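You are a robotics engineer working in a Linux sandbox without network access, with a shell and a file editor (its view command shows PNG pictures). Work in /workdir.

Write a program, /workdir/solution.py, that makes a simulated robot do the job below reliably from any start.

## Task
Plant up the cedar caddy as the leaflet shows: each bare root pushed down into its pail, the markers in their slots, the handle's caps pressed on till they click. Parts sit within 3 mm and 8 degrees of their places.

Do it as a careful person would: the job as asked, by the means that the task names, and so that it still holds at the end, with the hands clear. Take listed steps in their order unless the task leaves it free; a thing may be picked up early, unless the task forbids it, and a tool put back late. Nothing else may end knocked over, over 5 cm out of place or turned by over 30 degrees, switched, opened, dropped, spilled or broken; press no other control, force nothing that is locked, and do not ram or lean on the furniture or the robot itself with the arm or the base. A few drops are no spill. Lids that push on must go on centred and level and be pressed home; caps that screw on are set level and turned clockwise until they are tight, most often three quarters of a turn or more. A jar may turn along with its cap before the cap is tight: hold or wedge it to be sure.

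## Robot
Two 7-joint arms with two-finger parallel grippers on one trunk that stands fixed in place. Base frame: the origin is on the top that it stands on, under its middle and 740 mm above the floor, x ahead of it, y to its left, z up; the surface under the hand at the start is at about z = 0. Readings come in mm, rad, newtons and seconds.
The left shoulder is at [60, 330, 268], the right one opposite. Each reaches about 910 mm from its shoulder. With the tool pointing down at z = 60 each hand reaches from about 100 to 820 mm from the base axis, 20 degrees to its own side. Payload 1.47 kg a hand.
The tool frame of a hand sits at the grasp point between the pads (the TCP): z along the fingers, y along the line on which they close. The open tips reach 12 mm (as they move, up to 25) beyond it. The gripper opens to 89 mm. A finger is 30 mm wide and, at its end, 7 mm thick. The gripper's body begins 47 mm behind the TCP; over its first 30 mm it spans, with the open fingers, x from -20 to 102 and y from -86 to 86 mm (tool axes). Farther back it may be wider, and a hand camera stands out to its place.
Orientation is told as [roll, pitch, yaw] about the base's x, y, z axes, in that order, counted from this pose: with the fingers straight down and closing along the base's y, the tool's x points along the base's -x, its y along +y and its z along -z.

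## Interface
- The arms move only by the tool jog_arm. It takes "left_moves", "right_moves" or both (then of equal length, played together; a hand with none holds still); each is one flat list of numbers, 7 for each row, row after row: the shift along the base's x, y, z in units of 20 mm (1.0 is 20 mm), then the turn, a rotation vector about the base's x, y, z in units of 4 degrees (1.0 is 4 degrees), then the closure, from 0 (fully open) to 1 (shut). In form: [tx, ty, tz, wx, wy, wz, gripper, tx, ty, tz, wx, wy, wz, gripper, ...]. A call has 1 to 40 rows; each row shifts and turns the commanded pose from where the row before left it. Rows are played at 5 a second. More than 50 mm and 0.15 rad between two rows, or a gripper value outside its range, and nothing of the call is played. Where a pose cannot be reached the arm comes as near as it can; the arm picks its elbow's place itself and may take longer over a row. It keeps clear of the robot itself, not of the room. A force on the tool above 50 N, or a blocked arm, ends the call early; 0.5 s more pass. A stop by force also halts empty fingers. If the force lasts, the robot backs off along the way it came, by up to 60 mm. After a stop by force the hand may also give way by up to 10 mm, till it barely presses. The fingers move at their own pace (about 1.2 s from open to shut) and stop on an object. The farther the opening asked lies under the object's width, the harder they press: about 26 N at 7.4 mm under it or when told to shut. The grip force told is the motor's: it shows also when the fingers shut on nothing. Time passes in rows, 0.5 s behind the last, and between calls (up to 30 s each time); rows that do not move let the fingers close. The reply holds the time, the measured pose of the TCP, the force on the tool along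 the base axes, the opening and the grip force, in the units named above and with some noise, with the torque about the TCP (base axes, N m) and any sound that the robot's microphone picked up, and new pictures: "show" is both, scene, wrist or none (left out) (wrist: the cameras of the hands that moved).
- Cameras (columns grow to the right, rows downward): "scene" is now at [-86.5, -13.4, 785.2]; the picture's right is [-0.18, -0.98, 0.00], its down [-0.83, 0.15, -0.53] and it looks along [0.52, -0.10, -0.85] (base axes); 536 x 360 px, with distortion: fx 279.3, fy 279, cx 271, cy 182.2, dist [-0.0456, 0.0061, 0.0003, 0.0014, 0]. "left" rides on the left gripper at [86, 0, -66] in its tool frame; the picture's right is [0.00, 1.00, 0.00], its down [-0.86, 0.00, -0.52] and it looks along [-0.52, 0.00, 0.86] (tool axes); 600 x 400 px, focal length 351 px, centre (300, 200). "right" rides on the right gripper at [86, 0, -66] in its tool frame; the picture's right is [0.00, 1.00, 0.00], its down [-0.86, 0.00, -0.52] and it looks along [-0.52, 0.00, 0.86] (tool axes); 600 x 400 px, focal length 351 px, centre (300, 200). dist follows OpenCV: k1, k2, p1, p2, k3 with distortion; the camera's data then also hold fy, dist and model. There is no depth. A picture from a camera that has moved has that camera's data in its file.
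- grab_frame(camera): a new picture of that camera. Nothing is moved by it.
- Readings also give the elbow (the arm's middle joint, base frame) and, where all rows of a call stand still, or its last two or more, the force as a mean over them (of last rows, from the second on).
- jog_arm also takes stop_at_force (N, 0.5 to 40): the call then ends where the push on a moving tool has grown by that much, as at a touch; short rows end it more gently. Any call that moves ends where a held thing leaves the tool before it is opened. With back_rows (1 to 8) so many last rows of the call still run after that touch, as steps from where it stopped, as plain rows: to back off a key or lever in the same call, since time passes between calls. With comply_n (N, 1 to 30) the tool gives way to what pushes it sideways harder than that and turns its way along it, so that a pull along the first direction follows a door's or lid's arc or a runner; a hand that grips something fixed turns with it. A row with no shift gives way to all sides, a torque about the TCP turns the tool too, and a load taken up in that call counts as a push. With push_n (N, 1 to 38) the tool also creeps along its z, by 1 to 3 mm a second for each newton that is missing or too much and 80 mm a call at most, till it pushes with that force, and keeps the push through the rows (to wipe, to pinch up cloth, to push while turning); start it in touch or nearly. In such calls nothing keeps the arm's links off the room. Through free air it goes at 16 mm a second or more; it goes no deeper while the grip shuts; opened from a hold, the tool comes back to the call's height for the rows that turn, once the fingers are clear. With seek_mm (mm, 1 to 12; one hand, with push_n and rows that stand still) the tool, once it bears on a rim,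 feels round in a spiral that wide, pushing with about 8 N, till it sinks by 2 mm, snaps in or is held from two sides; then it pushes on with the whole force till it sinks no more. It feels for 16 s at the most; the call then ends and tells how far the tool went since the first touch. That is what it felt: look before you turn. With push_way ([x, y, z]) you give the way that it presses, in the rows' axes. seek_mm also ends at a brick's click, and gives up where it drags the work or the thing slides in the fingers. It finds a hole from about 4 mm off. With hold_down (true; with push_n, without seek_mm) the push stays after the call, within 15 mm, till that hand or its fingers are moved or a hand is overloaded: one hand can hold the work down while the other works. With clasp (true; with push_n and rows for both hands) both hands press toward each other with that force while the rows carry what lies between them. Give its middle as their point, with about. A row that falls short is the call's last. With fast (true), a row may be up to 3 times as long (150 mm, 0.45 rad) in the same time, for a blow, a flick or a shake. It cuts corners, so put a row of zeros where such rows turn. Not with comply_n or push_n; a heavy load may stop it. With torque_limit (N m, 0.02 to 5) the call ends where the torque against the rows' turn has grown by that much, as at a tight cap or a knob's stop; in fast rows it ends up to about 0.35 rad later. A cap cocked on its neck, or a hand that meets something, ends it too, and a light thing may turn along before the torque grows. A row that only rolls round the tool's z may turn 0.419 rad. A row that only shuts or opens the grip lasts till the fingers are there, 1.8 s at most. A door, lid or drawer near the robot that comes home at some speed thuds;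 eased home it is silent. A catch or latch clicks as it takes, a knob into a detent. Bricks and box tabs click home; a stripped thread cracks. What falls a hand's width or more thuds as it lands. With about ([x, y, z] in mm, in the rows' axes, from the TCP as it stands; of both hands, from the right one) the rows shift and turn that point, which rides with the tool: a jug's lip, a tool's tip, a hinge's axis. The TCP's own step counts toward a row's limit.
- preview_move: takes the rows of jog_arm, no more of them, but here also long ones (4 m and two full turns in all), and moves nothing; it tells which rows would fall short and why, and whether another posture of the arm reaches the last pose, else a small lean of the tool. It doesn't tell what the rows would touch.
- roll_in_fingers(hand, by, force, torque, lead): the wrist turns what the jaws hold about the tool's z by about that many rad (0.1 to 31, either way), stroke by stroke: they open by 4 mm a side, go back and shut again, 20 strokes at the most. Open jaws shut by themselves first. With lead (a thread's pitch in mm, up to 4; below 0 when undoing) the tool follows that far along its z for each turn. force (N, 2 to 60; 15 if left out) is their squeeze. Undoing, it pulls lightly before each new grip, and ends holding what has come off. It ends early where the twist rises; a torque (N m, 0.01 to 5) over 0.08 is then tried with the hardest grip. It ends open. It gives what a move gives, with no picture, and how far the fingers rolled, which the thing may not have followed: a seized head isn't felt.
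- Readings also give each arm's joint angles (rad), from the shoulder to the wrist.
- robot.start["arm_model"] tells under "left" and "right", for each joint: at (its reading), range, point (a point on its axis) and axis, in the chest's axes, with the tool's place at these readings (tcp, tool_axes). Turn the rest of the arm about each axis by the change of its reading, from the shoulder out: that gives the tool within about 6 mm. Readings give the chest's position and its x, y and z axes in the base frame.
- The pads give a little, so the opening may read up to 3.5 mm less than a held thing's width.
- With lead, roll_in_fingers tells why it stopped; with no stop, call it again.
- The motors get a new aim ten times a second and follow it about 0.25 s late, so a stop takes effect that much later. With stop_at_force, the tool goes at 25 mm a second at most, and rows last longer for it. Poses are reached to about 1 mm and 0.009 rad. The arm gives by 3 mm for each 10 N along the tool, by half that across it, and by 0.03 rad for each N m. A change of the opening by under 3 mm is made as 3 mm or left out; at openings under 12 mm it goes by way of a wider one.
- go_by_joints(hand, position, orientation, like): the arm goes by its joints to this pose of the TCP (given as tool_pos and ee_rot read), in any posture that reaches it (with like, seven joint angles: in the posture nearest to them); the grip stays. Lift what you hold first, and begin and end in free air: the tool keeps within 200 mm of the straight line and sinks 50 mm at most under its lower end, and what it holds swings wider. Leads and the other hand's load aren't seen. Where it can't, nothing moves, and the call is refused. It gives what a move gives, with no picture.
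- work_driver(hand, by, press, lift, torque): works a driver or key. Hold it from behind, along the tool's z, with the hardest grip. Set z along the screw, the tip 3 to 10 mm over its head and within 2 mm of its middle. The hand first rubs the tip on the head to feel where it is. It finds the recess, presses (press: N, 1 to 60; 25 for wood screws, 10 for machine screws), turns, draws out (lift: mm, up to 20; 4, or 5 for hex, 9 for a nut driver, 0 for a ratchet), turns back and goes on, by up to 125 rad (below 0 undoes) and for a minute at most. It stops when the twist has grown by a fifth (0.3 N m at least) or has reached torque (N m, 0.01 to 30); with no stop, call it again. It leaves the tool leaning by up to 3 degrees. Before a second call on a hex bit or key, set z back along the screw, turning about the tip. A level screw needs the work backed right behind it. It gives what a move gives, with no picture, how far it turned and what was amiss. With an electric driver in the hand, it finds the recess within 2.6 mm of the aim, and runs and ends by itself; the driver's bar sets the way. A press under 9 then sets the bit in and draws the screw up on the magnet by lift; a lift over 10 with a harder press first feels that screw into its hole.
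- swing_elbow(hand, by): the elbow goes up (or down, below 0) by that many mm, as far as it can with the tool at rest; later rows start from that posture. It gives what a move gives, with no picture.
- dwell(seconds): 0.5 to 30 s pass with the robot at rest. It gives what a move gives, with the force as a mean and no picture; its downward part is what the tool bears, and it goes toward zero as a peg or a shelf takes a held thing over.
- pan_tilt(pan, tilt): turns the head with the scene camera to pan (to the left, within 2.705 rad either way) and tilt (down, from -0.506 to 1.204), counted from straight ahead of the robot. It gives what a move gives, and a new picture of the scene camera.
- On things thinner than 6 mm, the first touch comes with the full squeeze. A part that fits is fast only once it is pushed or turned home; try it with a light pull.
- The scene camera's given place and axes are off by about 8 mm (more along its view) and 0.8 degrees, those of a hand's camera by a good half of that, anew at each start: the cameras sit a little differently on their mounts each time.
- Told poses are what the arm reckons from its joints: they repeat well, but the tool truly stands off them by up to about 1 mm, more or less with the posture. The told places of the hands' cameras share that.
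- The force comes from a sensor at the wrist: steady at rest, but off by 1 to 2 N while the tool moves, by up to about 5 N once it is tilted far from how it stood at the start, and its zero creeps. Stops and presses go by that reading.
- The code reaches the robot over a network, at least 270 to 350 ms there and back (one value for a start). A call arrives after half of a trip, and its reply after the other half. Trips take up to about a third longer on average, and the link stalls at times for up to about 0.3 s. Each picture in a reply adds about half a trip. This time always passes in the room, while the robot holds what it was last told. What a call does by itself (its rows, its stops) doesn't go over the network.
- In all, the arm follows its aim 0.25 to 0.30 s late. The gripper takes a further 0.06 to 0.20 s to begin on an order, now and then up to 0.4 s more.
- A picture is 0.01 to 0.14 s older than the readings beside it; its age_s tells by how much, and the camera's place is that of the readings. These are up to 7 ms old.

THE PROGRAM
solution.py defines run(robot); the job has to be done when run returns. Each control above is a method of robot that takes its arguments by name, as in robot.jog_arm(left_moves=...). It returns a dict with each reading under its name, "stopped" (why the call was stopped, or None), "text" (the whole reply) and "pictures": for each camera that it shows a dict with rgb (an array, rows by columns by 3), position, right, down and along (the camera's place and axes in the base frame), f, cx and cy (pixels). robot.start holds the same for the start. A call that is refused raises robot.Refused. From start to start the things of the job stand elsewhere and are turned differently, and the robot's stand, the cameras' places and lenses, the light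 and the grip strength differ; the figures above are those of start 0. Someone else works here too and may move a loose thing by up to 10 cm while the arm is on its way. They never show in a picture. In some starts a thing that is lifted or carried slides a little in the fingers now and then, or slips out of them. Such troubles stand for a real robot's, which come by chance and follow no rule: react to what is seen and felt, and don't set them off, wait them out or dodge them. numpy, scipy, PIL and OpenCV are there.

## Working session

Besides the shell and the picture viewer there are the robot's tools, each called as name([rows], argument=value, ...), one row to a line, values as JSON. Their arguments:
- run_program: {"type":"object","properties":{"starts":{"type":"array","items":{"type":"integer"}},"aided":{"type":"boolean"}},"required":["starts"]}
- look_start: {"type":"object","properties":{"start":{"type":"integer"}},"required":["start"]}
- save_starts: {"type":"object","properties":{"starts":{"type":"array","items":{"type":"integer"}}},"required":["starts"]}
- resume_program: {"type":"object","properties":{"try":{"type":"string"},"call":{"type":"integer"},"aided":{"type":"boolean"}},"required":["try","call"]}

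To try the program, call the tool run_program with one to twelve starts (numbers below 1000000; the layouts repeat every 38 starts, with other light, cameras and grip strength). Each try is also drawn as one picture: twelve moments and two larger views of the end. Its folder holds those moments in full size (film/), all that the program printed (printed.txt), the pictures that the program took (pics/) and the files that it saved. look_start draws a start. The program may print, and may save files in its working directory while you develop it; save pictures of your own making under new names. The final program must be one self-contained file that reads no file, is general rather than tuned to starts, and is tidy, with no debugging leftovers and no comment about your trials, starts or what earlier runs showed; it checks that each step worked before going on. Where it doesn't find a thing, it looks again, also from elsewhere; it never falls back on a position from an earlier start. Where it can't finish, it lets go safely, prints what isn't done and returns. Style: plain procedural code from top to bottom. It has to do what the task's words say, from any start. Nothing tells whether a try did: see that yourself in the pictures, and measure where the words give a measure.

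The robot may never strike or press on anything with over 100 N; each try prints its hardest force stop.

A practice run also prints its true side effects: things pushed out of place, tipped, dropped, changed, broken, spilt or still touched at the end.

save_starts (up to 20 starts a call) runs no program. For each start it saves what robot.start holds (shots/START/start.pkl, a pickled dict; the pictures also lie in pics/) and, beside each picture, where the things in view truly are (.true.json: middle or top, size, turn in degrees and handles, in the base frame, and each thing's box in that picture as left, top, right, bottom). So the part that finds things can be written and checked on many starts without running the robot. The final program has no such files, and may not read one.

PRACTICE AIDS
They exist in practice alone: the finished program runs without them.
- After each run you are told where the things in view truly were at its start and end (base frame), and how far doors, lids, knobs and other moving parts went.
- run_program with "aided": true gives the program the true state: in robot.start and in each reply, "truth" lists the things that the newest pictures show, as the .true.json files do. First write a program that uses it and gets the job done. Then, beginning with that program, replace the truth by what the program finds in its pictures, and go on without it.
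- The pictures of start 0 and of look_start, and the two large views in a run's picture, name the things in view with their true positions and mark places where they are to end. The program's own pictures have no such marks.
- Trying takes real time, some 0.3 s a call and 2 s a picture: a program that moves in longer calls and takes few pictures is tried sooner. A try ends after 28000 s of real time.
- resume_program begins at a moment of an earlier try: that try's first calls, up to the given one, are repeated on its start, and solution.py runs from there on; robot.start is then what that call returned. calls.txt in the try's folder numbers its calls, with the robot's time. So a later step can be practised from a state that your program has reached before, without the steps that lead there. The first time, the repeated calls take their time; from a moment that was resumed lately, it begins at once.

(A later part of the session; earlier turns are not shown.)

View /workdir/runs/002_start1/pics/000_scene.png

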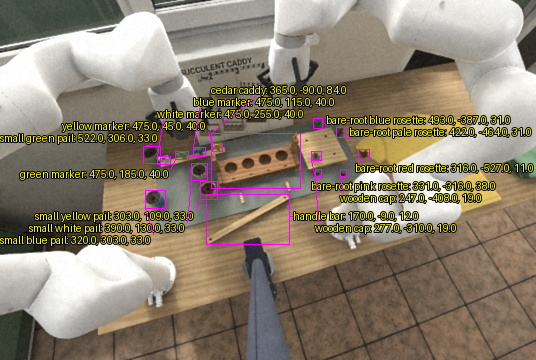

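```bash
cd /workdir; cat > tab.py <<'E'
import json,pickle
for s in range(38):
    T={}
    for c in ('scene','left','right'):
        d=json.load(open(f'shots/{s}/pics/000_{c}.true.json'))
        n={}
        for t in d['things']:
            k=t['name']; n[k]=n.get(k,0)+1
            T[(k,tuple(t['centre']))]=t
    print('== start',s)
    print('  '+'; '.join(f"{k[0].replace('small ','').replace('bare-root ','')} {[int(v) for v in t['centre']]} y{int(t['yaw'])}"+(f" T{t['tilt']}" if t['tilt'] else '') for k,t in sorted(T.items())))
E
python3 tab.py
```

```text
== start 0
  blue rosette [371, -476, 31] y-4; pale rosette [500, -263, 31] y176; pink rosette [463, -475, 31] y-54; red rosette [512, -377, 17] y-73 T69; blue marker [475, 115, 40] y-90; cedar caddy [365, -90, 84] y-90; green marker [475, 185, 40] y-90; handle bar [250, -90, 25] y-90; blue pail [325, 302, 33] y-90; green pail [427, 229, 33] y-164; white pail [378, 110, 33] y-176; yellow pail [300, 130, 33] y-90; white marker [475, 255, 40] y-90; wooden cap [207, -120, 19] y-87; wooden cap [259, -438, 19] y99; yellow marker [475, 45, 40] y-90
== start 1
  blue rosette [493, -387, 31] y-49; pale rosette [422, -464, 31] y-90; pink rosette [331, -316, 38] y-90; red rosette [316, -527, 11] y103 T72; blue marker [475, 115, 40] y-90; cedar caddy [365, -90, 84] y-90; green marker [475, 185, 40] y-90; handle bar [170, -9, 12] y-75 T6; blue pail [320, 303, 33] y-111; green pail [522, 306, 33] y-168; white pail [390, 130, 33] y-90; yellow pail [303, 109, 33] y88; white marker [475, 255, 40] y-90; wooden cap [247, -408, 19] y19; wooden cap [277, -310, 19] y-123; yellow marker [475, 45, 40] y-90
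== start 2
  blue rosette [331, -398, 38] y-90; pale rosette [486, -379, 31] y44; pink rosette [481, -459, 31] y7; red rosette [346, -489, 13] y139 T56; blue marker [475, 115, 40] y-90; cedar caddy [365, -90, 84] y-90; green marker [475, 185, 40] y-90; handle bar [250, -90, 25] y-90; blue pail [417, 264, 33] y3; green pail [319, 321, 31] y-121 T19; white pail [390, 130, 33] y-90; yellow pail [300, 130, 33] y-90; white marker [475, 255, 40] y-90; wooden cap [158, -139, 11] y-10; wooden cap [178, -46, 12] y110 T122; yellow marker [475, 45, 40] y-90
== start 3
  blue rosette [331, -398, 38] y-90; pale rosette [496, -132, 31] y-89; pink rosette [324, -501, 23] y-154; red rosette [433, -473, 17] y-70 T69; blue marker [475, 115, 40] y-90; cedar caddy [365, -90, 84] y-90; green marker [475, 185, 40] y-90; handle bar [174, -243, 7] y-89; blue pail [543, 188, 30] y-144 T18; green pail [302, 321, 31] y-170 T19; white pail [429, 112, 33] y-95; yellow pail [323, 119, 33] y17; white marker [475, 255, 40] y-90; wooden cap [219, -189, 19] y54; wooden cap [244, 18, 19] y-10; yellow marker [475, 45, 40] y-90
== start 4
  blue rosette [456, -589, 31] y81; pale rosette [505, -515, 31] y-156; pink rosette [331, -416, 38] y-90; red rosette [480, -426, 17] y101 T69; blue marker [475, 15, 40] y-90; caddy leaflet [636, -190, 134] y-90 T1; cedar caddy [365, -190, 84] y-90; green marker [475, 85, 40] y-90; handle bar [161, -128, 7] y90; planting board [365, -190, 18] y-90; blue pail [300, 120, 33] y-90; green pail [373, 198, 33] y-102; white pail [403, 25, 33] y-69; yellow pail [300, 30, 33] y-90; white marker [475, 155, 40] y-90; yellow marker [475, -55, 40] y-90
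== start 5
  blue rosette [321, -468, 31] y11; pale rosette [387, -477, 31] y-111; pink rosette [331, -316, 38] y-90; red rosette [502, -347, 17] y-38 T69; blue marker [475, 115, 40] y-90; cedar caddy [365, -90, 84] y-90; green marker [475, 185, 40] y-90; handle bar [179, 45, 13] y107 T6; blue pail [316, 307, 33] y-82; green pail [543, 297, 30] y63 T17; white pail [474, -55, 33] y-69; yellow pail [300, 130, 33] y-90; white marker [475, 255, 40] y-90; wooden cap [246, -462, 19] y35; wooden cap [248, -270, 19] y22; yellow marker [475, 45, 40] y-90
== start 6
  blue rosette [384, -519, 31] y-179; pale rosette [498, -445, 31] y134; pink rosette [331, -366, 38] y-90; red rosette [493, -383, 17] y172 T69; blue marker [475, 65, 40] y-90; cedar caddy [365, -140, 84] y-90; green marker [475, 135, 40] y-90; handle bar [215, -96, 19] y105 T12; planting board [365, -140, 18] y-90; blue pail [313, 219, 33] y11; green pail [424, 215, 33] y-112; white pail [390, 80, 33] y-90; yellow pail [483, -168, 33] y-45; white marker [475, 205, 40] y-90; wooden cap [210, -387, 19] y-123; yellow marker [475, -5, 40] y-90
== start 7
  blue rosette [389, -546, 23] y-78; pale rosette [477, -411, 31] y-163; pink rosette [331, -366, 38] y-90; red rosette [508, -475, 17] y-13 T69; blue marker [475, 65, 40] y-90; cedar caddy [365, -140, 84] y-90; green marker [475, 135, 40] y-90; handle bar [180, -389, 12] y96 T10; blue pail [319, 188, 33] y-73; green pail [435, 277, 30] y-92 T15; white pail [467, -105, 33] y176; yellow pail [300, 80, 33] y-90; white marker [475, 205, 40] y-90; wooden cap [214, -128, 19] y4; wooden cap [274, -106, 19] y46; yellow marker [475, -5, 40] y-90
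== start 8
  blue rosette [486, -461, 31] y159; pale rosette [418, -414, 38] y-90; red rosette [469, -557, 17] y-42 T69; blue marker [475, 15, 40] y-90; caddy leaflet [636, -190, 134] y-90 T1; cedar caddy [365, -190, 84] y-90; green marker [475, 85, 40] y-90; handle bar [178, -43, 7] y-86; blue pail [343, 225, 30] y-142 T16; green pail [529, 73, 33] y15; white pail [390, 30, 33] y-90; yellow pail [300, 30, 33] y-90; white marker [475, 155, 40] y-90; wooden cap [92, -245, 11] y-76; wooden cap [275, -240, 19] y-149; yellow marker [475, -55, 40] y-90
== start 9
  blue rosette [386, -475, 31] y-148; pale rosette [492, -375, 31] y-71; pink rosette [307, -483, 31] y176; red rosette [418, -402, 39] y-90; blue marker [475, 115, 40] y-90; caddy leaflet [636, -90, 134] y-90 T1; green marker [475, 185, 40] y-90; handle bar [250, -90, 25] y-90; blue pail [393, 240, 33] y-124; green pail [502, 329, 29] y-101 T14; white pail [390, 130, 33] y-90; yellow pail [300, 130, 33] y-90; white marker [475, 255, 40] y-90; wooden cap [162, -351, 11] y-8; wooden cap [203, -28, 19] y-46; yellow marker [475, 45, 40] y-90
== start 10
  blue rosette [326, -499, 23] y68; pale rosette [497, -362, 31] y-7; pink rosette [451, -475, 31] y-122; red rosette [418, -402, 39] y-90; blue marker [475, 115, 40] y-90; cedar caddy [365, -90, 84] y-90; green marker [475, 185, 40] y-90; handle bar [250, -90, 25] y-90; planting board [365, -90, 18] y-90; blue pail [332, 209, 33] y100; green pail [385, 326, 30] y175 T15; white pail [390, 130, 33] y-90; yellow pail [300, 130, 33] y-90; white marker [475, 255, 40] y-90; wooden cap [179, -131, 11] y86 T90; yellow marker [475, 45, 40] y-90
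== start 11
  blue rosette [435, -358, 31] y-86; pale rosette [418, -214, 38] y-90; pink rosette [351, -383, 31] y30; red rosette [418, -302, 39] y-90; blue marker [475, 215, 40] y-90; cedar caddy [365, 10, 84] y-90; green marker [475, 285, 40] y-90; handle bar [250, 10, 25] y-90; blue pail [319, 330, 33] y75; green pail [407, 336, 33] y-26; white pail [390, 230, 33] y-90; yellow pail [322, 211, 33] y2; white marker [475, 355, 40] y-90; wooden cap [95, -12, 11] y-162; wooden cap [123, -154, 11] y-153; yellow marker [475, 145, 40] y-90
== start 12
  blue rosette [358, -452, 31] y-25; pale rosette [447, -482, 31] y155; pink rosette [486, -318, 19] y-135 T69; red rosette [418, -402, 39] y-90; blue marker [475, 115, 40] y-90; cedar caddy [365, -90, 84] y-90; green marker [475, 185, 40] y-90; handle bar [181, -59, 7] y87; blue pail [528, 180, 33] y20; green pail [388, 264, 33] y105; white pail [400, 122, 33] y88; yellow pail [300, 130, 33] y-90; white marker [475, 255, 40] y-90; wooden cap [235, -468, 19] y-112; wooden cap [253, -328, 19] y138; yellow marker [475, 45, 40] y-90
== start 13
  blue rosette [450, -573, 31] y30; pale rosette [356, -574, 31] y142; pink rosette [331, -416, 38] y-90; red rosette [493, -396, 17] y76 T69; blue marker [475, 15, 40] y-90; caddy leaflet [636, -190, 134] y-90 T1; cedar caddy [365, -190, 84] y-90; green marker [475, 85, 40] y-90; handle bar [250, -190, 25] y-90; blue pail [300, 148, 33] y176; green pail [419, 162, 33] y-12; white pail [477, -122, 33] y18; yellow pail [362, 21, 33] y-20; white marker [475, 155, 40] y-90; wooden cap [212, -161, 19] y102; yellow marker [475, -55, 40] y-90
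== start 14
  blue rosette [481, -448, 31] y106; pale rosette [499, -354, 31] y48; pink rosette [364, -573, 31] y130; red rosette [441, -603, 12] y116 T69; blue marker [475, 15, 40] y-90; cedar caddy [365, -190, 84] y-90; green marker [475, 85, 40] y-90; handle bar [185, -3, 13] y81 T9; planting board [365, -190, 18] y-90; blue pail [308, 142, 33] y-139; green pail [397, 174, 33] y160; white pail [485, -196, 33] y-92; yellow pail [300, 30, 33] y-90; white marker [475, 155, 40] y-90; wooden cap [186, -248, 11] y37; yellow marker [475, -55, 40] y-90
== start 15
  blue rosette [330, -558, 31] y-64; pale rosette [418, -414, 38] y-90; pink rosette [331, -416, 38] y-90; red rosette [493, -488, 17] y46 T69; blue marker [475, 15, 40] y-90; cedar caddy [365, -190, 84] y-90; green marker [475, 85, 40] y-90; handle bar [182, -113, 7] y92; planting board [365, -190, 18] y-90; blue pail [549, 162, 29] y-81 T13; green pail [354, 224, 30] y-45 T17; white pail [411, 32, 33] y79; yellow pail [300, 30, 33] y-90; white marker [475, 155, 40] y-90; wooden cap [251, -375, 19] y-5; yellow marker [475, -55, 40] y-90
== start 16
  blue rosette [516, -412, 31] y147; pale rosette [409, -475, 31] y-119; pink rosette [331, -316, 38] y-90; red rosette [320, -470, 17] y-21 T69; blue marker [475, 115, 40] y-90; cedar caddy [365, -90, 84] y-90; green marker [475, 185, 40] y-90; handle bar [208, -76, 15] y82; blue pail [318, 262, 33] y171; green pail [433, 282, 33] y-179; white pail [390, 130, 33] y-90; yellow pail [300, 130, 33] y-90; white marker [475, 255, 40] y-90; wooden cap [82, -181, 11] y17; wooden cap [205, -334, 19] y-162; yellow marker [475, 45, 40] y-90
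== start 17
  blue rosette [314, -492, 23] y-86; pale rosette [490, -408, 31] y-77; pink rosette [406, -485, 31] y105; red rosette [418, -402, 39] y-90; blue marker [475, 115, 40] y-90; cedar caddy [365, -90, 84] y-90; green marker [475, 185, 40] y-90; handle bar [177, -19, 12] y103 T6; blue pail [317, 269, 33] y174; green pail [541, 228, 31] y-129 T19; white pail [390, 130, 33] y-90; yellow pail [300, 130, 33] y-90; white marker [475, 255, 40] y-90; wooden cap [206, -298, 19] y8; wooden cap [261, -223, 19] y-106; yellow marker [475, 45, 40] y-90
== start 18
  blue rosette [478, -484, 31] y133; pink rosette [331, -416, 38] y-90; red rosette [424, -559, 17] y-29 T69; blue marker [475, 15, 40] y-90; caddy leaflet [636, -190, 134] y-90 T1; cedar caddy [365, -190, 84] y-90; green marker [475, 85, 40] y-90; handle bar [230, -223, 22] y111 T4; planting board [365, -190, 18] y-90; blue pail [294, 188, 33] y-70; green pail [424, 146, 33] y67; white pail [390, 30, 33] y-90; yellow pail [300, 30, 33] y-90; white marker [475, 155, 40] y-90; yellow marker [475, -55, 40] y-90
== start 19
  blue rosette [316, -485, 31] y-59; pale rosette [499, -400, 31] y-141; pink rosette [331, -316, 38] y-90; red rosette [472, -525, 9] y-121 T69; blue marker [475, 115, 40] y-90; cedar caddy [365, -90, 84] y-90; green marker [475, 185, 40] y-90; handle bar [250, -90, 25] y-90; blue pail [543, 314, 30] y62 T17; green pail [331, 280, 33] y-159; white pail [469, -136, 33] y70; yellow pail [425, 131, 33] y-158; white marker [475, 255, 40] y-90; wooden cap [174, -133, 11] y144; wooden cap [204, -206, 19] y98; yellow marker [475, 45, 40] y-90
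== start 20
  pale rosette [501, -530, 31] y-110; red rosette [525, -465, 13] y-113 T56; blue marker [475, 15, 40] y-90; caddy leaflet [636, -190, 134] y-90 T1; cedar caddy [365, -190, 84] y-90; green marker [475, 85, 40] y-90; handle bar [250, -190, 25] y-90; planting board [365, -190, 18] y-90; blue pail [300, 120, 33] y-90; green pail [421, 164, 33] y-133; white pail [390, 30, 33] y-90; yellow pail [300, 30, 33] y-90; white marker [475, 155, 40] y-90; wooden cap [206, -258, 19] y75; yellow marker [475, -55, 40] y-90
== start 21
  blue rosette [487, -333, 31] y-74; pale rosette [512, -402, 31] y-10; pink rosette [358, -455, 31] y148; red rosette [430, -538, 9] y-146 T69; blue marker [475, 115, 40] y-90; cedar caddy [365, -90, 84] y-90; green marker [475, 185, 40] y-90; handle bar [250, -90, 25] y-90; blue pail [428, 325, 30] y90 T16; green pail [407, 235, 33] y-81; white pail [465, -97, 33] y79; yellow pail [300, 130, 33] y-90; white marker [475, 255, 40] y-90; wooden cap [151, -281, 11] y117; wooden cap [202, -159, 19] y-39; yellow marker [475, 45, 40] y-90
== start 22
  blue rosette [480, -345, 31] y-148; pale rosette [355, -479, 31] y2; pink rosette [331, -316, 38] y-90; red rosette [452, -501, 12] y-23 T81; blue marker [475, 115, 40] y-90; cedar caddy [365, -90, 84] y-90; green marker [475, 185, 40] y-90; handle bar [169, 2, 11] y-99 T7; blue pail [406, 141, 33] y59; green pail [341, 239, 33] y1; white pail [486, -91, 33] y-49; yellow pail [300, 130, 33] y-90; white marker [475, 255, 40] y-90; wooden cap [202, -384, 19] y174; wooden cap [255, -437, 19] y-64; yellow marker [475, 45, 40] y-90
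== start 23
  blue rosette [343, -507, 31] y-141; pale rosette [418, -364, 38] y-90; pink rosette [501, -275, 31] y-64; red rosette [527, -452, 16] y105 T82; blue marker [475, 65, 40] y-90; cedar caddy [365, -140, 84] y-90; green marker [475, 135, 40] y-90; handle bar [175, -151, 7] y-89; blue pail [388, 169, 33] y-1; green pail [393, 248, 33] y-105; white pail [390, 80, 33] y-90; yellow pail [300, 80, 33] y-90; white marker [475, 205, 40] y-90; wooden cap [276, -451, 19] y-72; wooden cap [278, -214, 19] y163; yellow marker [475, -5, 40] y-90
== start 24
  blue rosette [331, -398, 38] y-90; pale rosette [479, -315, 31] y145; pink rosette [324, -489, 31] y-30; red rosette [461, -460, 17] y-77 T69; blue marker [475, 115, 40] y-90; cedar caddy [365, -90, 84] y-90; green marker [475, 185, 40] y-90; handle bar [203, -129, 18] y105 T23; blue pail [374, 218, 33] y-49; green pail [319, 303, 33] y-106; white pail [408, 117, 33] y-162; yellow pail [280, 131, 33] y152; white marker [475, 255, 40] y-90; wooden cap [206, -349, 19] y-26; wooden cap [245, -310, 19] y-90; yellow marker [475, 45, 40] y-90
== start 25
  pale rosette [369, -574, 31] y-116; pink rosette [554, -459, 11] y-138 T69; red rosette [493, -529, 17] y92 T69; blue marker [475, 15, 40] y-90; caddy leaflet [636, -190, 134] y-90 T1; cedar caddy [365, -190, 84] y-90; green marker [475, 85, 40] y-90; handle bar [250, -190, 25] y-90; planting board [365, -190, 18] y-90; blue pail [300, 120, 33] y-90; green pail [388, 136, 33] y66; white pail [481, -181, 33] y56; yellow pail [359, 21, 33] y-134; white marker [475, 155, 40] y-90; wooden cap [124, -230, 11] y150; yellow marker [475, -55, 40] y-90
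== start 26
  blue rosette [281, -398, 38] y-90; pale rosette [443, -466, 31] y131; pink rosette [294, -472, 31] y61; red rosette [425, -360, 17] y138 T69; blue marker [425, 115, 40] y-90; cedar caddy [315, -90, 84] y-90; green marker [425, 185, 40] y-90; handle bar [134, 11, 13] y98 T9; blue pail [491, 290, 31] y35 T19; green pail [350, 297, 33] y-118; white pail [340, 130, 33] y-90; yellow pail [250, 130, 33] y-90; white marker [425, 255, 40] y-90; wooden cap [53, -141, 11] y54; wooden cap [229, -73, 19] y103; yellow marker [425, 45, 40] y-90
== start 27
  blue rosette [485, -320, 31] y-97; pale rosette [418, -314, 38] y-90; pink rosette [502, -381, 31] y82; red rosette [438, -456, 18] y64 T67; blue marker [475, 115, 40] y-90; cedar caddy [365, -90, 84] y-90; green marker [475, 185, 40] y-90; handle bar [250, -90, 25] y-90; blue pail [411, 322, 30] y168 T19; green pail [370, 216, 33] y95; white pail [390, 130, 33] y-90; yellow pail [300, 130, 33] y-90; white marker [475, 255, 40] y-90; wooden cap [171, -159, 11] y-10; wooden cap [175, -87, 11] y-55; yellow marker [475, 45, 40] y-90
== start 28
  blue rosette [491, -400, 31] y30; pale rosette [453, -495, 23] y12; pink rosette [331, -316, 38] y-90; red rosette [353, -522, 12] y89 T71; blue marker [475, 115, 40] y-90; cedar caddy [365, -90, 84] y-90; green marker [475, 185, 40] y-90; handle bar [149, -114, 12] y-114 T4; blue pail [396, 253, 33] y127; green pail [300, 324, 30] y-106 T16; white pail [490, -72, 33] y45; yellow pail [300, 130, 33] y-90; white marker [475, 255, 40] y-90; wooden cap [186, -385, 14] y121 T23; wooden cap [278, -258, 19] y58; yellow marker [475, 45, 40] y-90
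== start 29
  blue rosette [495, -283, 31] y18; pale rosette [333, -315, 38] y118; pink rosette [509, -400, 31] y135; red rosette [404, -485, 14] y13 T79; blue marker [475, 115, 40] y-90; cedar caddy [365, -90, 84] y-90; green marker [475, 185, 40] y-90; handle bar [147, -146, 19] y-22 T4; blue pail [540, 221, 31] y112 T22; green pail [380, 271, 33] y72; white pail [390, 130, 33] y-90; yellow pail [300, 130, 33] y-90; white marker [475, 255, 40] y-90; wooden cap [141, -367, 11] y172; wooden cap [201, -378, 19] y167; yellow marker [475, 45, 40] y-90
== start 30
  blue rosette [298, -480, 31] y60; pale rosette [418, -314, 38] y-90; pink rosette [331, -316, 38] y-90; red rosette [512, -446, 17] y-146 T69; blue marker [475, 115, 40] y-90; cedar caddy [365, -90, 84] y-90; green marker [475, 185, 40] y-90; handle bar [265, -2, 25] y-91; blue pail [369, 235, 33] y178; green pail [350, 325, 30] y119 T16; white pail [390, 130, 33] y-90; yellow pail [467, -65, 33] y51; white marker [475, 255, 40] y-90; wooden cap [139, -220, 11] y49; wooden cap [230, -439, 19] y-98; yellow marker [475, 45, 40] y-90
== start 31
  blue rosette [503, -434, 31] y153; pale rosette [371, -468, 31] y-151; pink rosette [501, -227, 31] y-22; red rosette [420, -531, 11] y85 T73; blue marker [475, 115, 40] y-90; cedar caddy [365, -90, 84] y-90; green marker [475, 185, 40] y-90; handle bar [250, -90, 25] y-90; blue pail [333, 322, 30] y-119 T19; green pail [419, 325, 30] y17 T16; white pail [376, 122, 33] y-72; yellow pail [300, 130, 33] y-90; white marker [475, 255, 40] y-90; wooden cap [209, -138, 19] y-15; wooden cap [268, -279, 19] y-4; yellow marker [475, 45, 40] y-90
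== start 32
  blue rosette [330, -569, 31] y-119; pale rosette [415, -573, 31] y66; pink rosette [502, -266, 31] y19; red rosette [527, -478, 13] y-129 T56; blue marker [475, 15, 40] y-90; caddy leaflet [636, -190, 134] y-90 T1; cedar caddy [365, -190, 84] y-90; green marker [475, 85, 40] y-90; handle bar [208, -227, 19] y-77 T23; planting board [365, -190, 18] y-90; blue pail [526, 113, 33] y-67; green pail [406, 187, 33] y61; white pail [390, 30, 33] y-90; yellow pail [300, 30, 33] y-90; white marker [475, 155, 40] y-90; yellow marker [475, -55, 40] y-90
== start 33
  blue rosette [331, -498, 38] y-90; pale rosette [342, -587, 31] y-109; pink rosette [429, -583, 31] y72; red rosette [477, -519, 17] y119 T69; blue marker [475, 15, 40] y-90; caddy leaflet [636, -190, 134] y-90 T1; green marker [475, 85, 40] y-90; handle bar [196, -62, 15] y-74 T8; blue pail [311, 184, 33] y-120; green pail [411, 165, 33] y67; white pail [390, 30, 33] y-90; yellow pail [466, -235, 33] y-78; white marker [475, 155, 40] y-90; wooden cap [147, -365, 11] y-73; wooden cap [205, -302, 19] y-135; yellow marker [475, -55, 40] y-90
== start 34
  blue rosette [492, -403, 31] y104; pale rosette [431, -532, 31] y36; pink rosette [331, -366, 38] y-90; red rosette [418, -452, 39] y-90; blue marker [475, 65, 40] y-90; caddy leaflet [636, -140, 134] y-90 T1; cedar caddy [365, -140, 84] y-90; green marker [475, 135, 40] y-90; handle bar [157, -193, 7] y-82; planting board [365, -140, 18] y-90; blue pail [364, 229, 33] y61; green pail [547, 189, 29] y-68 T14; white pail [390, 80, 33] y-90; yellow pail [300, 80, 33] y-90; white marker [475, 205, 40] y-90; yellow marker [475, -5, 40] y-90
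== start 35
  blue rosette [404, -448, 17] y144 T68; pale rosette [295, -491, 31] y-17; pink rosette [484, -387, 31] y169; red rosette [509, -229, 17] y-6 T69; blue marker [475, 115, 40] y-90; cedar caddy [365, -90, 84] y-90; green marker [475, 185, 40] y-90; handle bar [151, -120, 7] y93; planting board [365, -90, 18] y-90; blue pail [340, 236, 33] y81; green pail [529, 175, 33] y89; white pail [405, 122, 33] y139; yellow pail [300, 130, 33] y-90; white marker [475, 255, 40] y-90; wooden cap [217, -398, 19] y22; yellow marker [475, 45, 40] y-90
== start 36
  blue rosette [481, -342, 31] y14; pale rosette [418, -315, 38] y-90; pink rosette [486, -470, 31] y-167; red rosette [383, -489, 13] y107 T56; blue marker [475, 115, 40] y-90; cedar caddy [365, -90, 84] y-90; green marker [475, 185, 40] y-90; handle bar [166, -140, 11] y101 T6; blue pail [369, 303, 33] y153; green pail [524, 238, 33] y109; white pail [405, 130, 33] y165; yellow pail [300, 130, 33] y-90; white marker [475, 255, 40] y-90; wooden cap [217, -438, 19] y31; wooden cap [276, -455, 19] y-3; yellow marker [475, 45, 40] y-90
== start 37
  blue rosette [482, -259, 31] y64; pale rosette [385, -280, 31] y70; pink rosette [303, -285, 31] y-72; red rosette [501, -134, 17] y33 T69; blue marker [475, 315, 40] y-90; cedar caddy [365, 110, 84] y-90; green marker [475, 385, 40] y-90; handle bar [261, 1, 24] y89 T3; blue pail [295, 481, 33] y-127; green pail [387, 474, 33] y-28; white pail [390, 330, 33] y-90; yellow pail [300, 330, 33] y-90; white marker [475, 455, 40] y-90; wooden cap [67, 84, 11] y114; wooden cap [158, 5, 11] y-97; yellow marker [475, 245, 40] y-90
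```

```bash
cd /workdir; ls shots/0/pics; python3 -c "
from PIL import Image
ims=[Image.open(f'shots/{s}/pics/000_scene.png') for s in (0,1,2,3,4,5)]
W=Image.new('RGB',(536*3,360*2))
for i,m in enumerate(ims): W.paste(m,((i%3)*536,(i//3)*360))
W.save('pics/m0.png')
Image.open('shots/0/pics/000_scene.png').crop((110,40,430,280)).resize((1280,960),Image.LANCZOS).save('pics/m1.png')
"
```

```text
000_left.json
000_left.png
000_left.true.json
000_right.json
000_right.png
000_right.true.json
000_scene.json
000_scene.png
000_scene.true.json
```

View /workdir/pics/m0.png

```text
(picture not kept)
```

View /workdir/pics/m1.png

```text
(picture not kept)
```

```bash
cd /workdir; grep -o '{"name": "caddy leaflet[^}]*}' shots/4/pics/000_scene.true.json;  grep -o '{"name": "planting board[^}]*}' shots/4/pics/000_*.true.json; cat > exlib.py <<'E'
import numpy as np, pickle
from scipy.spatial.transform import Rotation as Rot
R0=np.diag([-1.,1.,-1.])
S={}
def init(robot):
    S['robot']=robot; S['r']=robot.start; S['g']={'left':0.,'right':0.}; S['n']=0
def pose(h,r=None):
    r=r or S['r']
    return np.array(r[h+'_tool_pos'],float), Rot.from_euler('xyz',r[h+'_ee_rot']).as_matrix()@R0
def ori(roll=0,pitch=0,yaw=0):
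    return Rot.from_euler('xyz',[roll,pitch,yaw],degrees=True).as_matrix()@R0
def move(h,p=None,R=None,g=None,step=40,still=0,**kw):
    p0,Ra=pose(h)
    p=p0 if p is None else np.array(p,float); R=Ra if R is None else R
    if g is not None: S['g'][h]=g
    w=Rot.from_matrix(R@Ra.T).as_rotvec()
    n=int(max(1,np.ceil(np.linalg.norm(p-p0)/step),np.ceil(np.linalg.norm(w)/0.13)))
    rows=[list((p-p0)/n/20)+list(np.degrees(w)/n/4)+[S['g'][h]]]*n+[[0]*6+[S['g'][h]]]*still
    for i in range(0,len(rows),40):
        r=S['robot'].jog_arm(**{h+'_moves':[float(v) for q in rows[i:i+40] for v in q]},**kw)
        S['r']=r
        if r['stopped']: print('stopped',r['stopped']); break
    return r
def snap(h,name=None):
    r=S['robot'].grab_frame(camera=h)
    S['n']+=1
    pickle.dump(r,open(f"snap_{name or S['n']}.pkl",'wb'))
    return r
E
cat > solution.py <<'E'
E
cat exlib.py >> solution.py; cat >> solution.py <<'E'
def run(robot):
    init(robot)
    move('left',[330,300,320])
    h='right'
    r=move(h,[440,-90,260],ori(0,-45,0)); print(r['text']); print(list(r.keys())); r=snap(h); print(r['text'],list(r.keys()))
    for y in (-10,-90,-170):
        for z in (230,150):
            r=move(h,[560,y,z],ori(0,-40,0)); print(r['right_tool_pos'],r['right_ee_rot']); snap(h)
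    move(h,[440,-90,300],ori(0,0,0))
    for p in ([400,-90,200],[400,-10,200],[400,-180,200],[430,-400,150],[500,-400,130],[300,-100,150],[300,-400,150]):
        r=move(h,p,ori(0,15,0)); print(r['right_tool_pos'],r['right_ee_rot']); snap(h)
    move(h,[400,-300,300],ori())
    h='left'
    for p in ([380,150,150],[430,150,140]):
        r=move(h,p,ori(0,0,0)); snap(h)
    move(h,[400,150,130],ori(0,-30,0)); snap(h)
E
```

```text
{"name": "caddy leaflet", "centre": [636.0, -190.0, 134.0], "size": [420.0, 193.0, 265.0], "yaw": -90.0, "tilt": 1, "foot_top_z": [0.0, 268.0], "box": [193, 40, 315, 147]}
shots/4/pics/000_left.true.json:{"name": "planting board", "centre": [365.0, -190.0, 18.0], "size": [800.0, 330.0, 36.0], "yaw": -90.0, "tilt": 0, "foot_top_z": [0.0, 36.0], "box": [0, 0, 496, 101]}
shots/4/pics/000_right.true.json:{"name": "planting board", "centre": [365.0, -190.0, 18.0], "size": [800.0, 330.0, 36.0], "yaw": -90.0, "tilt": 0, "foot_top_z": [0.0, 36.0], "box": [119, 0, 600, 143]}
shots/4/pics/000_scene.true.json:{"name": "planting board", "centre": [365.0, -190.0, 18.0], "size": [800.0, 330.0, 36.0], "yaw": -90.0, "tilt": 0, "foot_top_z": [0.0, 36.0], "box": [163, 114, 373, 246]}
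```

run_program(starts=[0], aided=true)

```text
start 0: the program ran to its end; ended at 47 s after 37 calls; force stops 0; side effects: pc caddy is still touched; picture: runs/004_start0/film.png
truly, at the start (base frame, mm): small green pail middle [427.0, 229.0, 33.0], turned -164.0 degrees; green marker middle [475.0, 185.0, 40.0], turned -90.0 degrees; small yellow pail middle [300.0, 130.0, 33.0], turned -90.0 degrees; yellow marker middle [475.0, 45.0, 40.0], turned -90.0 degrees; small white pail middle [378.0, 110.0, 33.0], turned -176.0 degrees; white marker middle [475.0, 255.0, 40.0], turned -90.0 degrees; small blue pail middle [325.0, 302.0, 33.0], turned -90.0 degrees; blue marker middle [475.0, 115.0, 40.0], turned -90.0 degrees; handle bar middle [250.0, -90.0, 25.0], turned -90.0 degrees; bare-root pale rosette middle [500.0, -263.0, 31.0], turned 176.0 degrees; bare-root blue rosette middle [371.0, -476.0, 31.0], turned -4.0 degrees; bare-root red rosette middle [512.0, -377.0, 17.0], turned -73.0 degrees; bare-root pink rosette middle [463.0, -475.0, 31.0], turned -54.0 degrees; wooden cap middle [259.0, -438.0, 19.0], turned 99.0 degrees; wooden cap middle [207.0, -120.0, 19.0], turned -87.0 degrees; cedar caddy middle [365.0, -90.0, 84.0], turned -90.0 degrees
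truly, at the end (base frame, mm): small green pail middle [407.0, 322.0, 33.0], turned -166.0 degrees; green marker middle [454.0, 280.0, 40.0], turned -92.0 degrees; small yellow pail middle [277.0, 228.0, 33.0], turned -92.0 degrees; yellow marker middle [449.0, 140.0, 40.0], turned -92.0 degrees; small white pail middle [354.0, 205.0, 33.0], turned -178.0 degrees; small blue pail middle [307.0, 399.0, 33.0], turned -91.0 degrees; blue marker middle [450.0, 210.0, 40.0], turned -92.0 degrees; handle bar middle [220.0, 9.0, 25.0], turned -92.0 degrees; bare-root pale rosette middle [496.0, -182.0, 15.0], turned -163.0 degrees; bare-root blue rosette middle [369.0, -483.0, 11.0], turned -48.0 degrees; bare-root red rosette middle [473.0, -287.0, 17.0], turned -75.0 degrees; bare-root pink rosette middle [416.0, -409.0, 16.0], turned 6.0 degrees; wooden cap middle [219.0, -340.0, 19.0], turned 97.0 degrees; wooden cap middle [176.0, -19.0, 19.0], turned -88.0 degrees; cedar caddy middle [335.0, 7.0, 84.0], turned -92.0 degrees; planting board middle [335.0, 6.0, 18.0], turned -92.0 degrees
time: 5.0
left_tool_pos: [330.3, 299.9, 319.4]
left_ee_rot: [0.004, 0.0, -0.003]
left_ft_force: [0.1, 0.1, -0.1]
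left_ft_torque: [-0.02, 0.01, 0.0]
left_finger_gap: 88.7
left_finger_force: 0.1
left_joint angles: [0.679, -0.789, -0.374, 2.377, -0.265, 1.52, -2.723]
left_elbow: [-62.9, 454.2, 509.0]
right_tool_pos: [440.1, -90.2, 260.4]
right_ee_rot: [-0.004, -0.782, -0.003]
right_ft_force: [0.0, 0.2, -0.5]
right_ft_torque: [-0.02, -0.05, -0.02]
right_finger_gap: 88.7
right_finger_force: 0.1
right_joint angles: [1.19, -0.445, -0.435, 2.546, -1.194, 0.738, -1.567]
right_elbow: [49.8, -416.0, 553.1]
right joints allow a turn about the tool's z of: [4.712, -1.571]
chest position: [-0.1, -0.1, 267.8]
chest axes: [[1.0, 0.0, 0.0], [0.0, 1.0, 0.0], [0.0, 0.0, 1.0]]
head pan, tilt: [-0.18, 1.009]
['stopped', 'text', 'time', 'left_tool_pos', 'left_ee_rot', 'left_ft_force', 'left_ft_torque', 'left_finger_gap', 'left_finger_force', 'left_joint angles', 'left_elbow', 'right_tool_pos', 'right_ee_rot', 'right_ft_force', 'right_ft_torque', 'right_finger_gap', 'right_finger_force', 'right_joint angles', 'right_elbow', "right joints allow a turn about the tool's z of", 'chest position', 'chest axes', 'head pan, tilt', 'truth', 'pictures']
taken ['stopped', 'text', 'taken', 'truth', 'pictures']
[560.2, -9.4, 229.7] [0.005, -0.701, 0.003]
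[560.0, -10.1, 150.5] [0.0, -0.698, 0.0]
[559.6, -90.7, 229.5] [0.002, -0.696, 0.0]
[560.4, -89.5, 150.4] [0.002, -0.7, -0.002]
[559.5, -170.5, 229.6] [0.002, -0.696, 0.0]
[560.2, -169.7, 149.6] [-0.005, -0.704, 0.003]
[400.9, -90.8, 199.4] [-0.004, 0.264, -0.004]
[399.7, -9.8, 199.7] [0.004, 0.262, 0.004]
[399.8, -181.0, 200.6] [0.004, 0.262, 0.004]
[429.9, -399.3, 150.1] [0.001, 0.261, -0.002]
[500.2, -399.4, 130.4] [-0.002, 0.262, -0.004]
[300.3, -105.6, 150.8] [-0.019, 0.26, -0.009]
[299.8, -395.7, 149.2] [0.019, 0.263, 0.012]
```

```bash
cd /workdir; ls runs/004_start0 runs/004_start0/pics; cat runs/004_start0/calls.txt | cut -c1-150 | head -12; cat > mont.py <<'E'
import sys
from PIL import Image
def mont(files,out,cols=3,scale=1):
    ims=[Image.open(f).convert('RGB') if isinstance(f,str) else Image.fromarray(f) for f in files]
    w=int(max(i.width for i in ims)*scale);h=int(max(i.height for i in ims)*scale)
    W=Image.new('RGB',(w*cols,h*((len(ims)+cols-1)//cols)))
    for i,m in enumerate(ims): W.paste(m.resize((int(m.width*scale),int(m.height*scale)),Image.LANCZOS),((i%cols)*w,(i//cols)*h))
    W.save(out)
if __name__=='__main__':
    mont(sys.argv[4:],sys.argv[1],int(sys.argv[2]),float(sys.argv[3]))
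E
python3 -c "
import pickle,numpy as np
from mont import mont
L=[np.ascontiguousarray(pickle.load(open(f'runs/004_start0/snap_{i}.pkl','rb'))['pictures']['right']['rgb'][::-1,::-1]) for i in (1,2,4,6,3,5,7)]
mont(L[:4],'pics/m0.png',2,1.5); mont(L[4:],'pics/m1.png',2,1.5)
"
```

```text
runs/004_start0:
calls.txt
film
film.png
pics
printed.txt
snap_1.pkl
snap_10.pkl
snap_11.pkl
snap_12.pkl
snap_13.pkl
snap_14.pkl
snap_15.pkl
snap_16.pkl
snap_17.pkl
snap_2.pkl
snap_3.pkl
snap_4.pkl
snap_5.pkl
snap_6.pkl
snap_7.pkl
snap_8.pkl
snap_9.pkl
solution.py

runs/004_start0/pics:
000_left.json
000_left.png
000_right.json
000_right.png
000_scene.json
000_scene.png
004_right.json
004_right.png
006_right.json
006_right.png
008_right.json
008_right.png
011_right.json
011_right.png
013_right.json
013_right.png
015_right.json
015_right.png
018_right.json
018_right.png
021_right.json
021_right.png
024_right.json
024_right.png
026_right.json
026_right.png
028_right.json
028_right.png
031_right.json
031_right.png
033_right.json
033_right.png
036_right.json
036_right.png
040_left.json
040_left.png
042_left.json
042_left.png
045_left.json
045_left.png
1 2.8 s jog_arm
2 5.0 s jog_arm
3 5.3 s grab_frame
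4 7.3 s jog_arm
5 7.6 s grab_frame
6 9.1 s jog_arm
7 9.6 s grab_frame
8 11.2 s jog_arm
9 11.6 s grab_frame
10 13.0 s jog_arm
11 13.4 s grab_frame
12 15.1 s jog_arm
```

View /workdir/pics/m0.png

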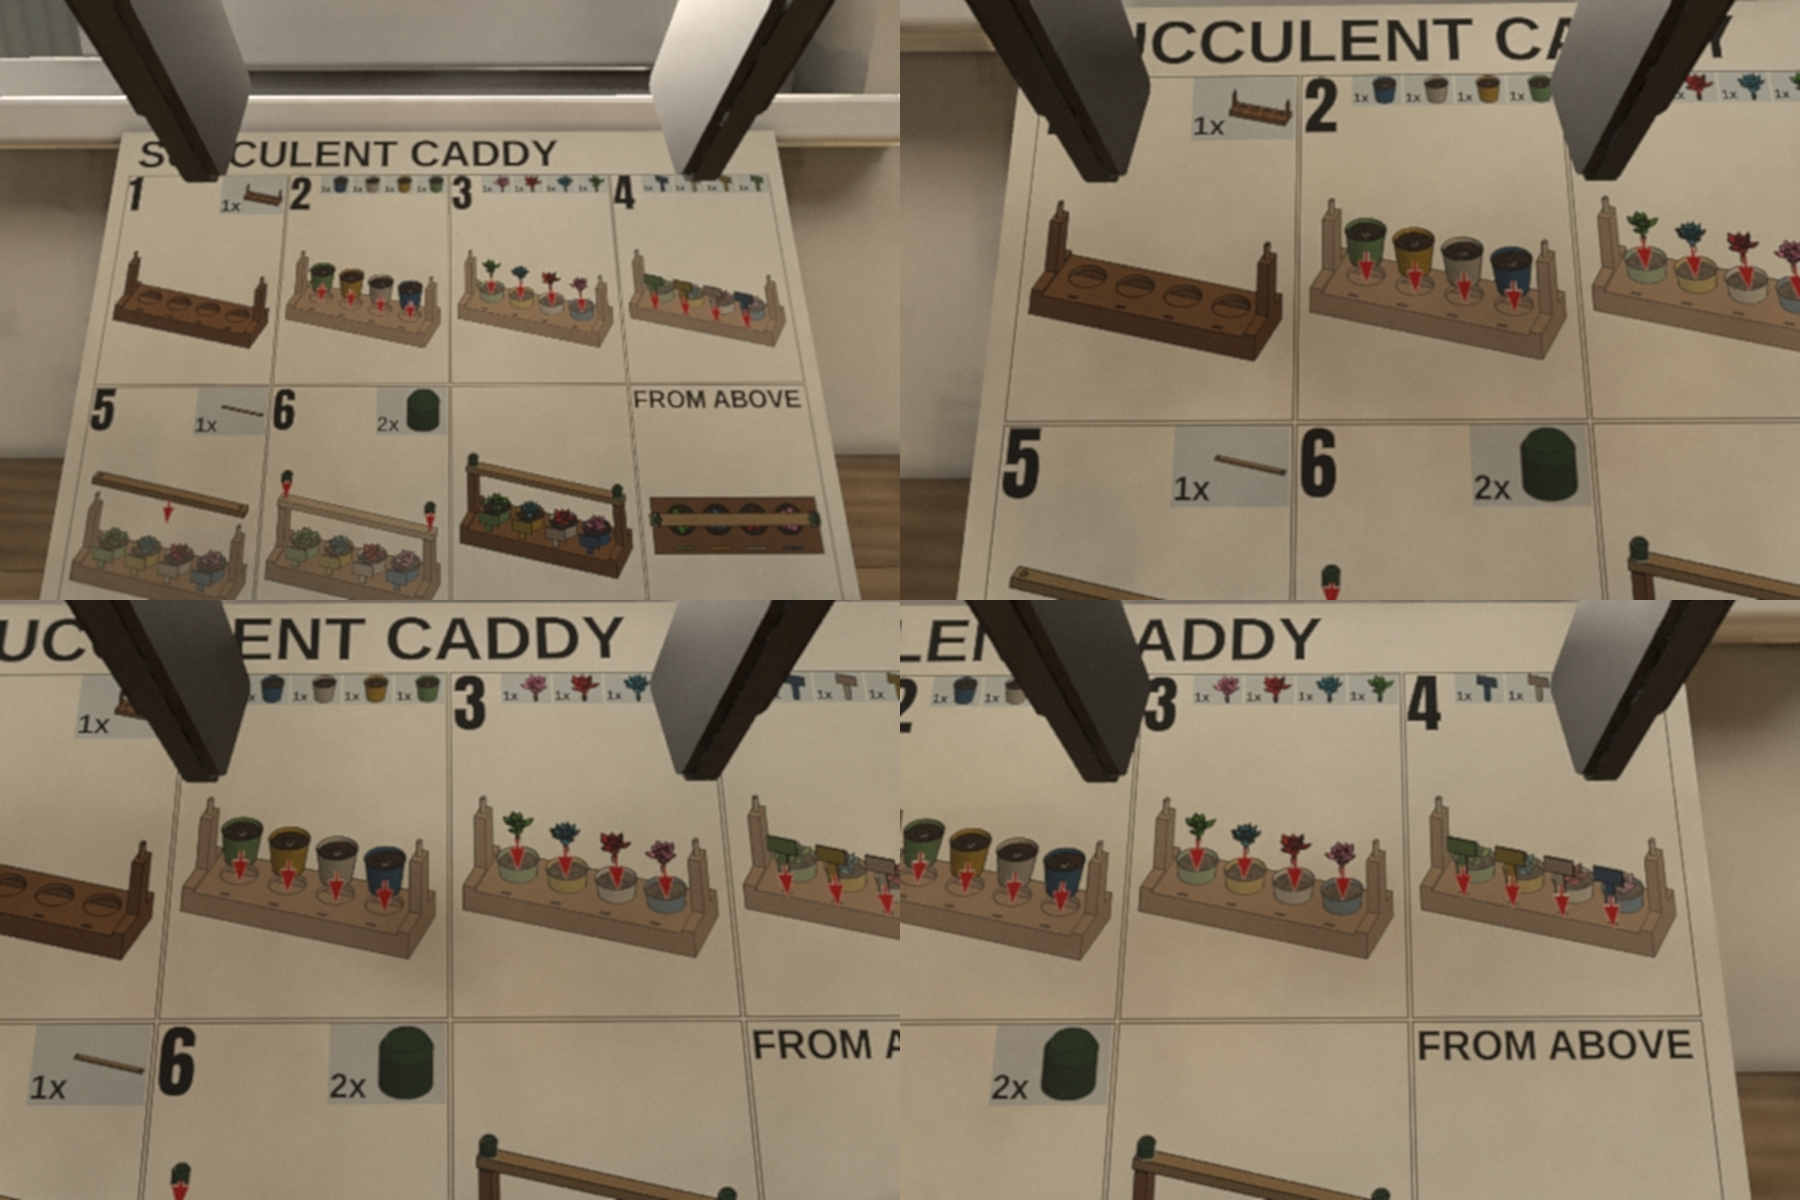

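```bash
cd /workdir; python3 -c "
import pickle,numpy as np
from mont import mont
def g(i):
    p=pickle.load(open(f'runs/004_start0/snap_{i}.pkl','rb'))['pictures']; p=list(p.values())[0]
    return np.ascontiguousarray(p['rgb'][::-1,::-1])
mont([g(i) for i in (5,7,8,9,11,12,15,16,17)],'pics/m0.png',3,1.0)
import cv2,json
out=[]
for s in range(38):
    d=pickle.load(open(f'shots/{s}/start.pkl','rb'))
    T=json.load(open(f'shots/{s}/pics/000_scene.true.json'))['things']
    m=[t for t in T if t['name']=='blue marker'][0]['centre']; cy=m[1]-205; cx=m[0]-110
    best=None
    for c in ('left','right'):
        p=d['pictures'][c]
        Y,Z=np.meshgrid(np.linspace(cy+210,cy-210,420),np.linspace(130,0,130))
        P=np.stack([cx+175+Z*0.72,Y,Z],-1)-p['position']
        u=P@p['right']/(P@p['along'])*p['f']+p['cx']; v=P@p['down']/(P@p['along'])*p['f']+p['cy']
        im=cv2.remap(p['rgb'],u.astype('f4'),v.astype('f4'),cv2.INTER_CUBIC)
        best=im if best is None else np.where(((im.sum(2)>0)&(im.sum(2)>best.sum(2)))[...,None],im,best)
    out.append(best)
mont(out,'pics/m1.png',4,1.1)
"
```

```text
(no output)
```

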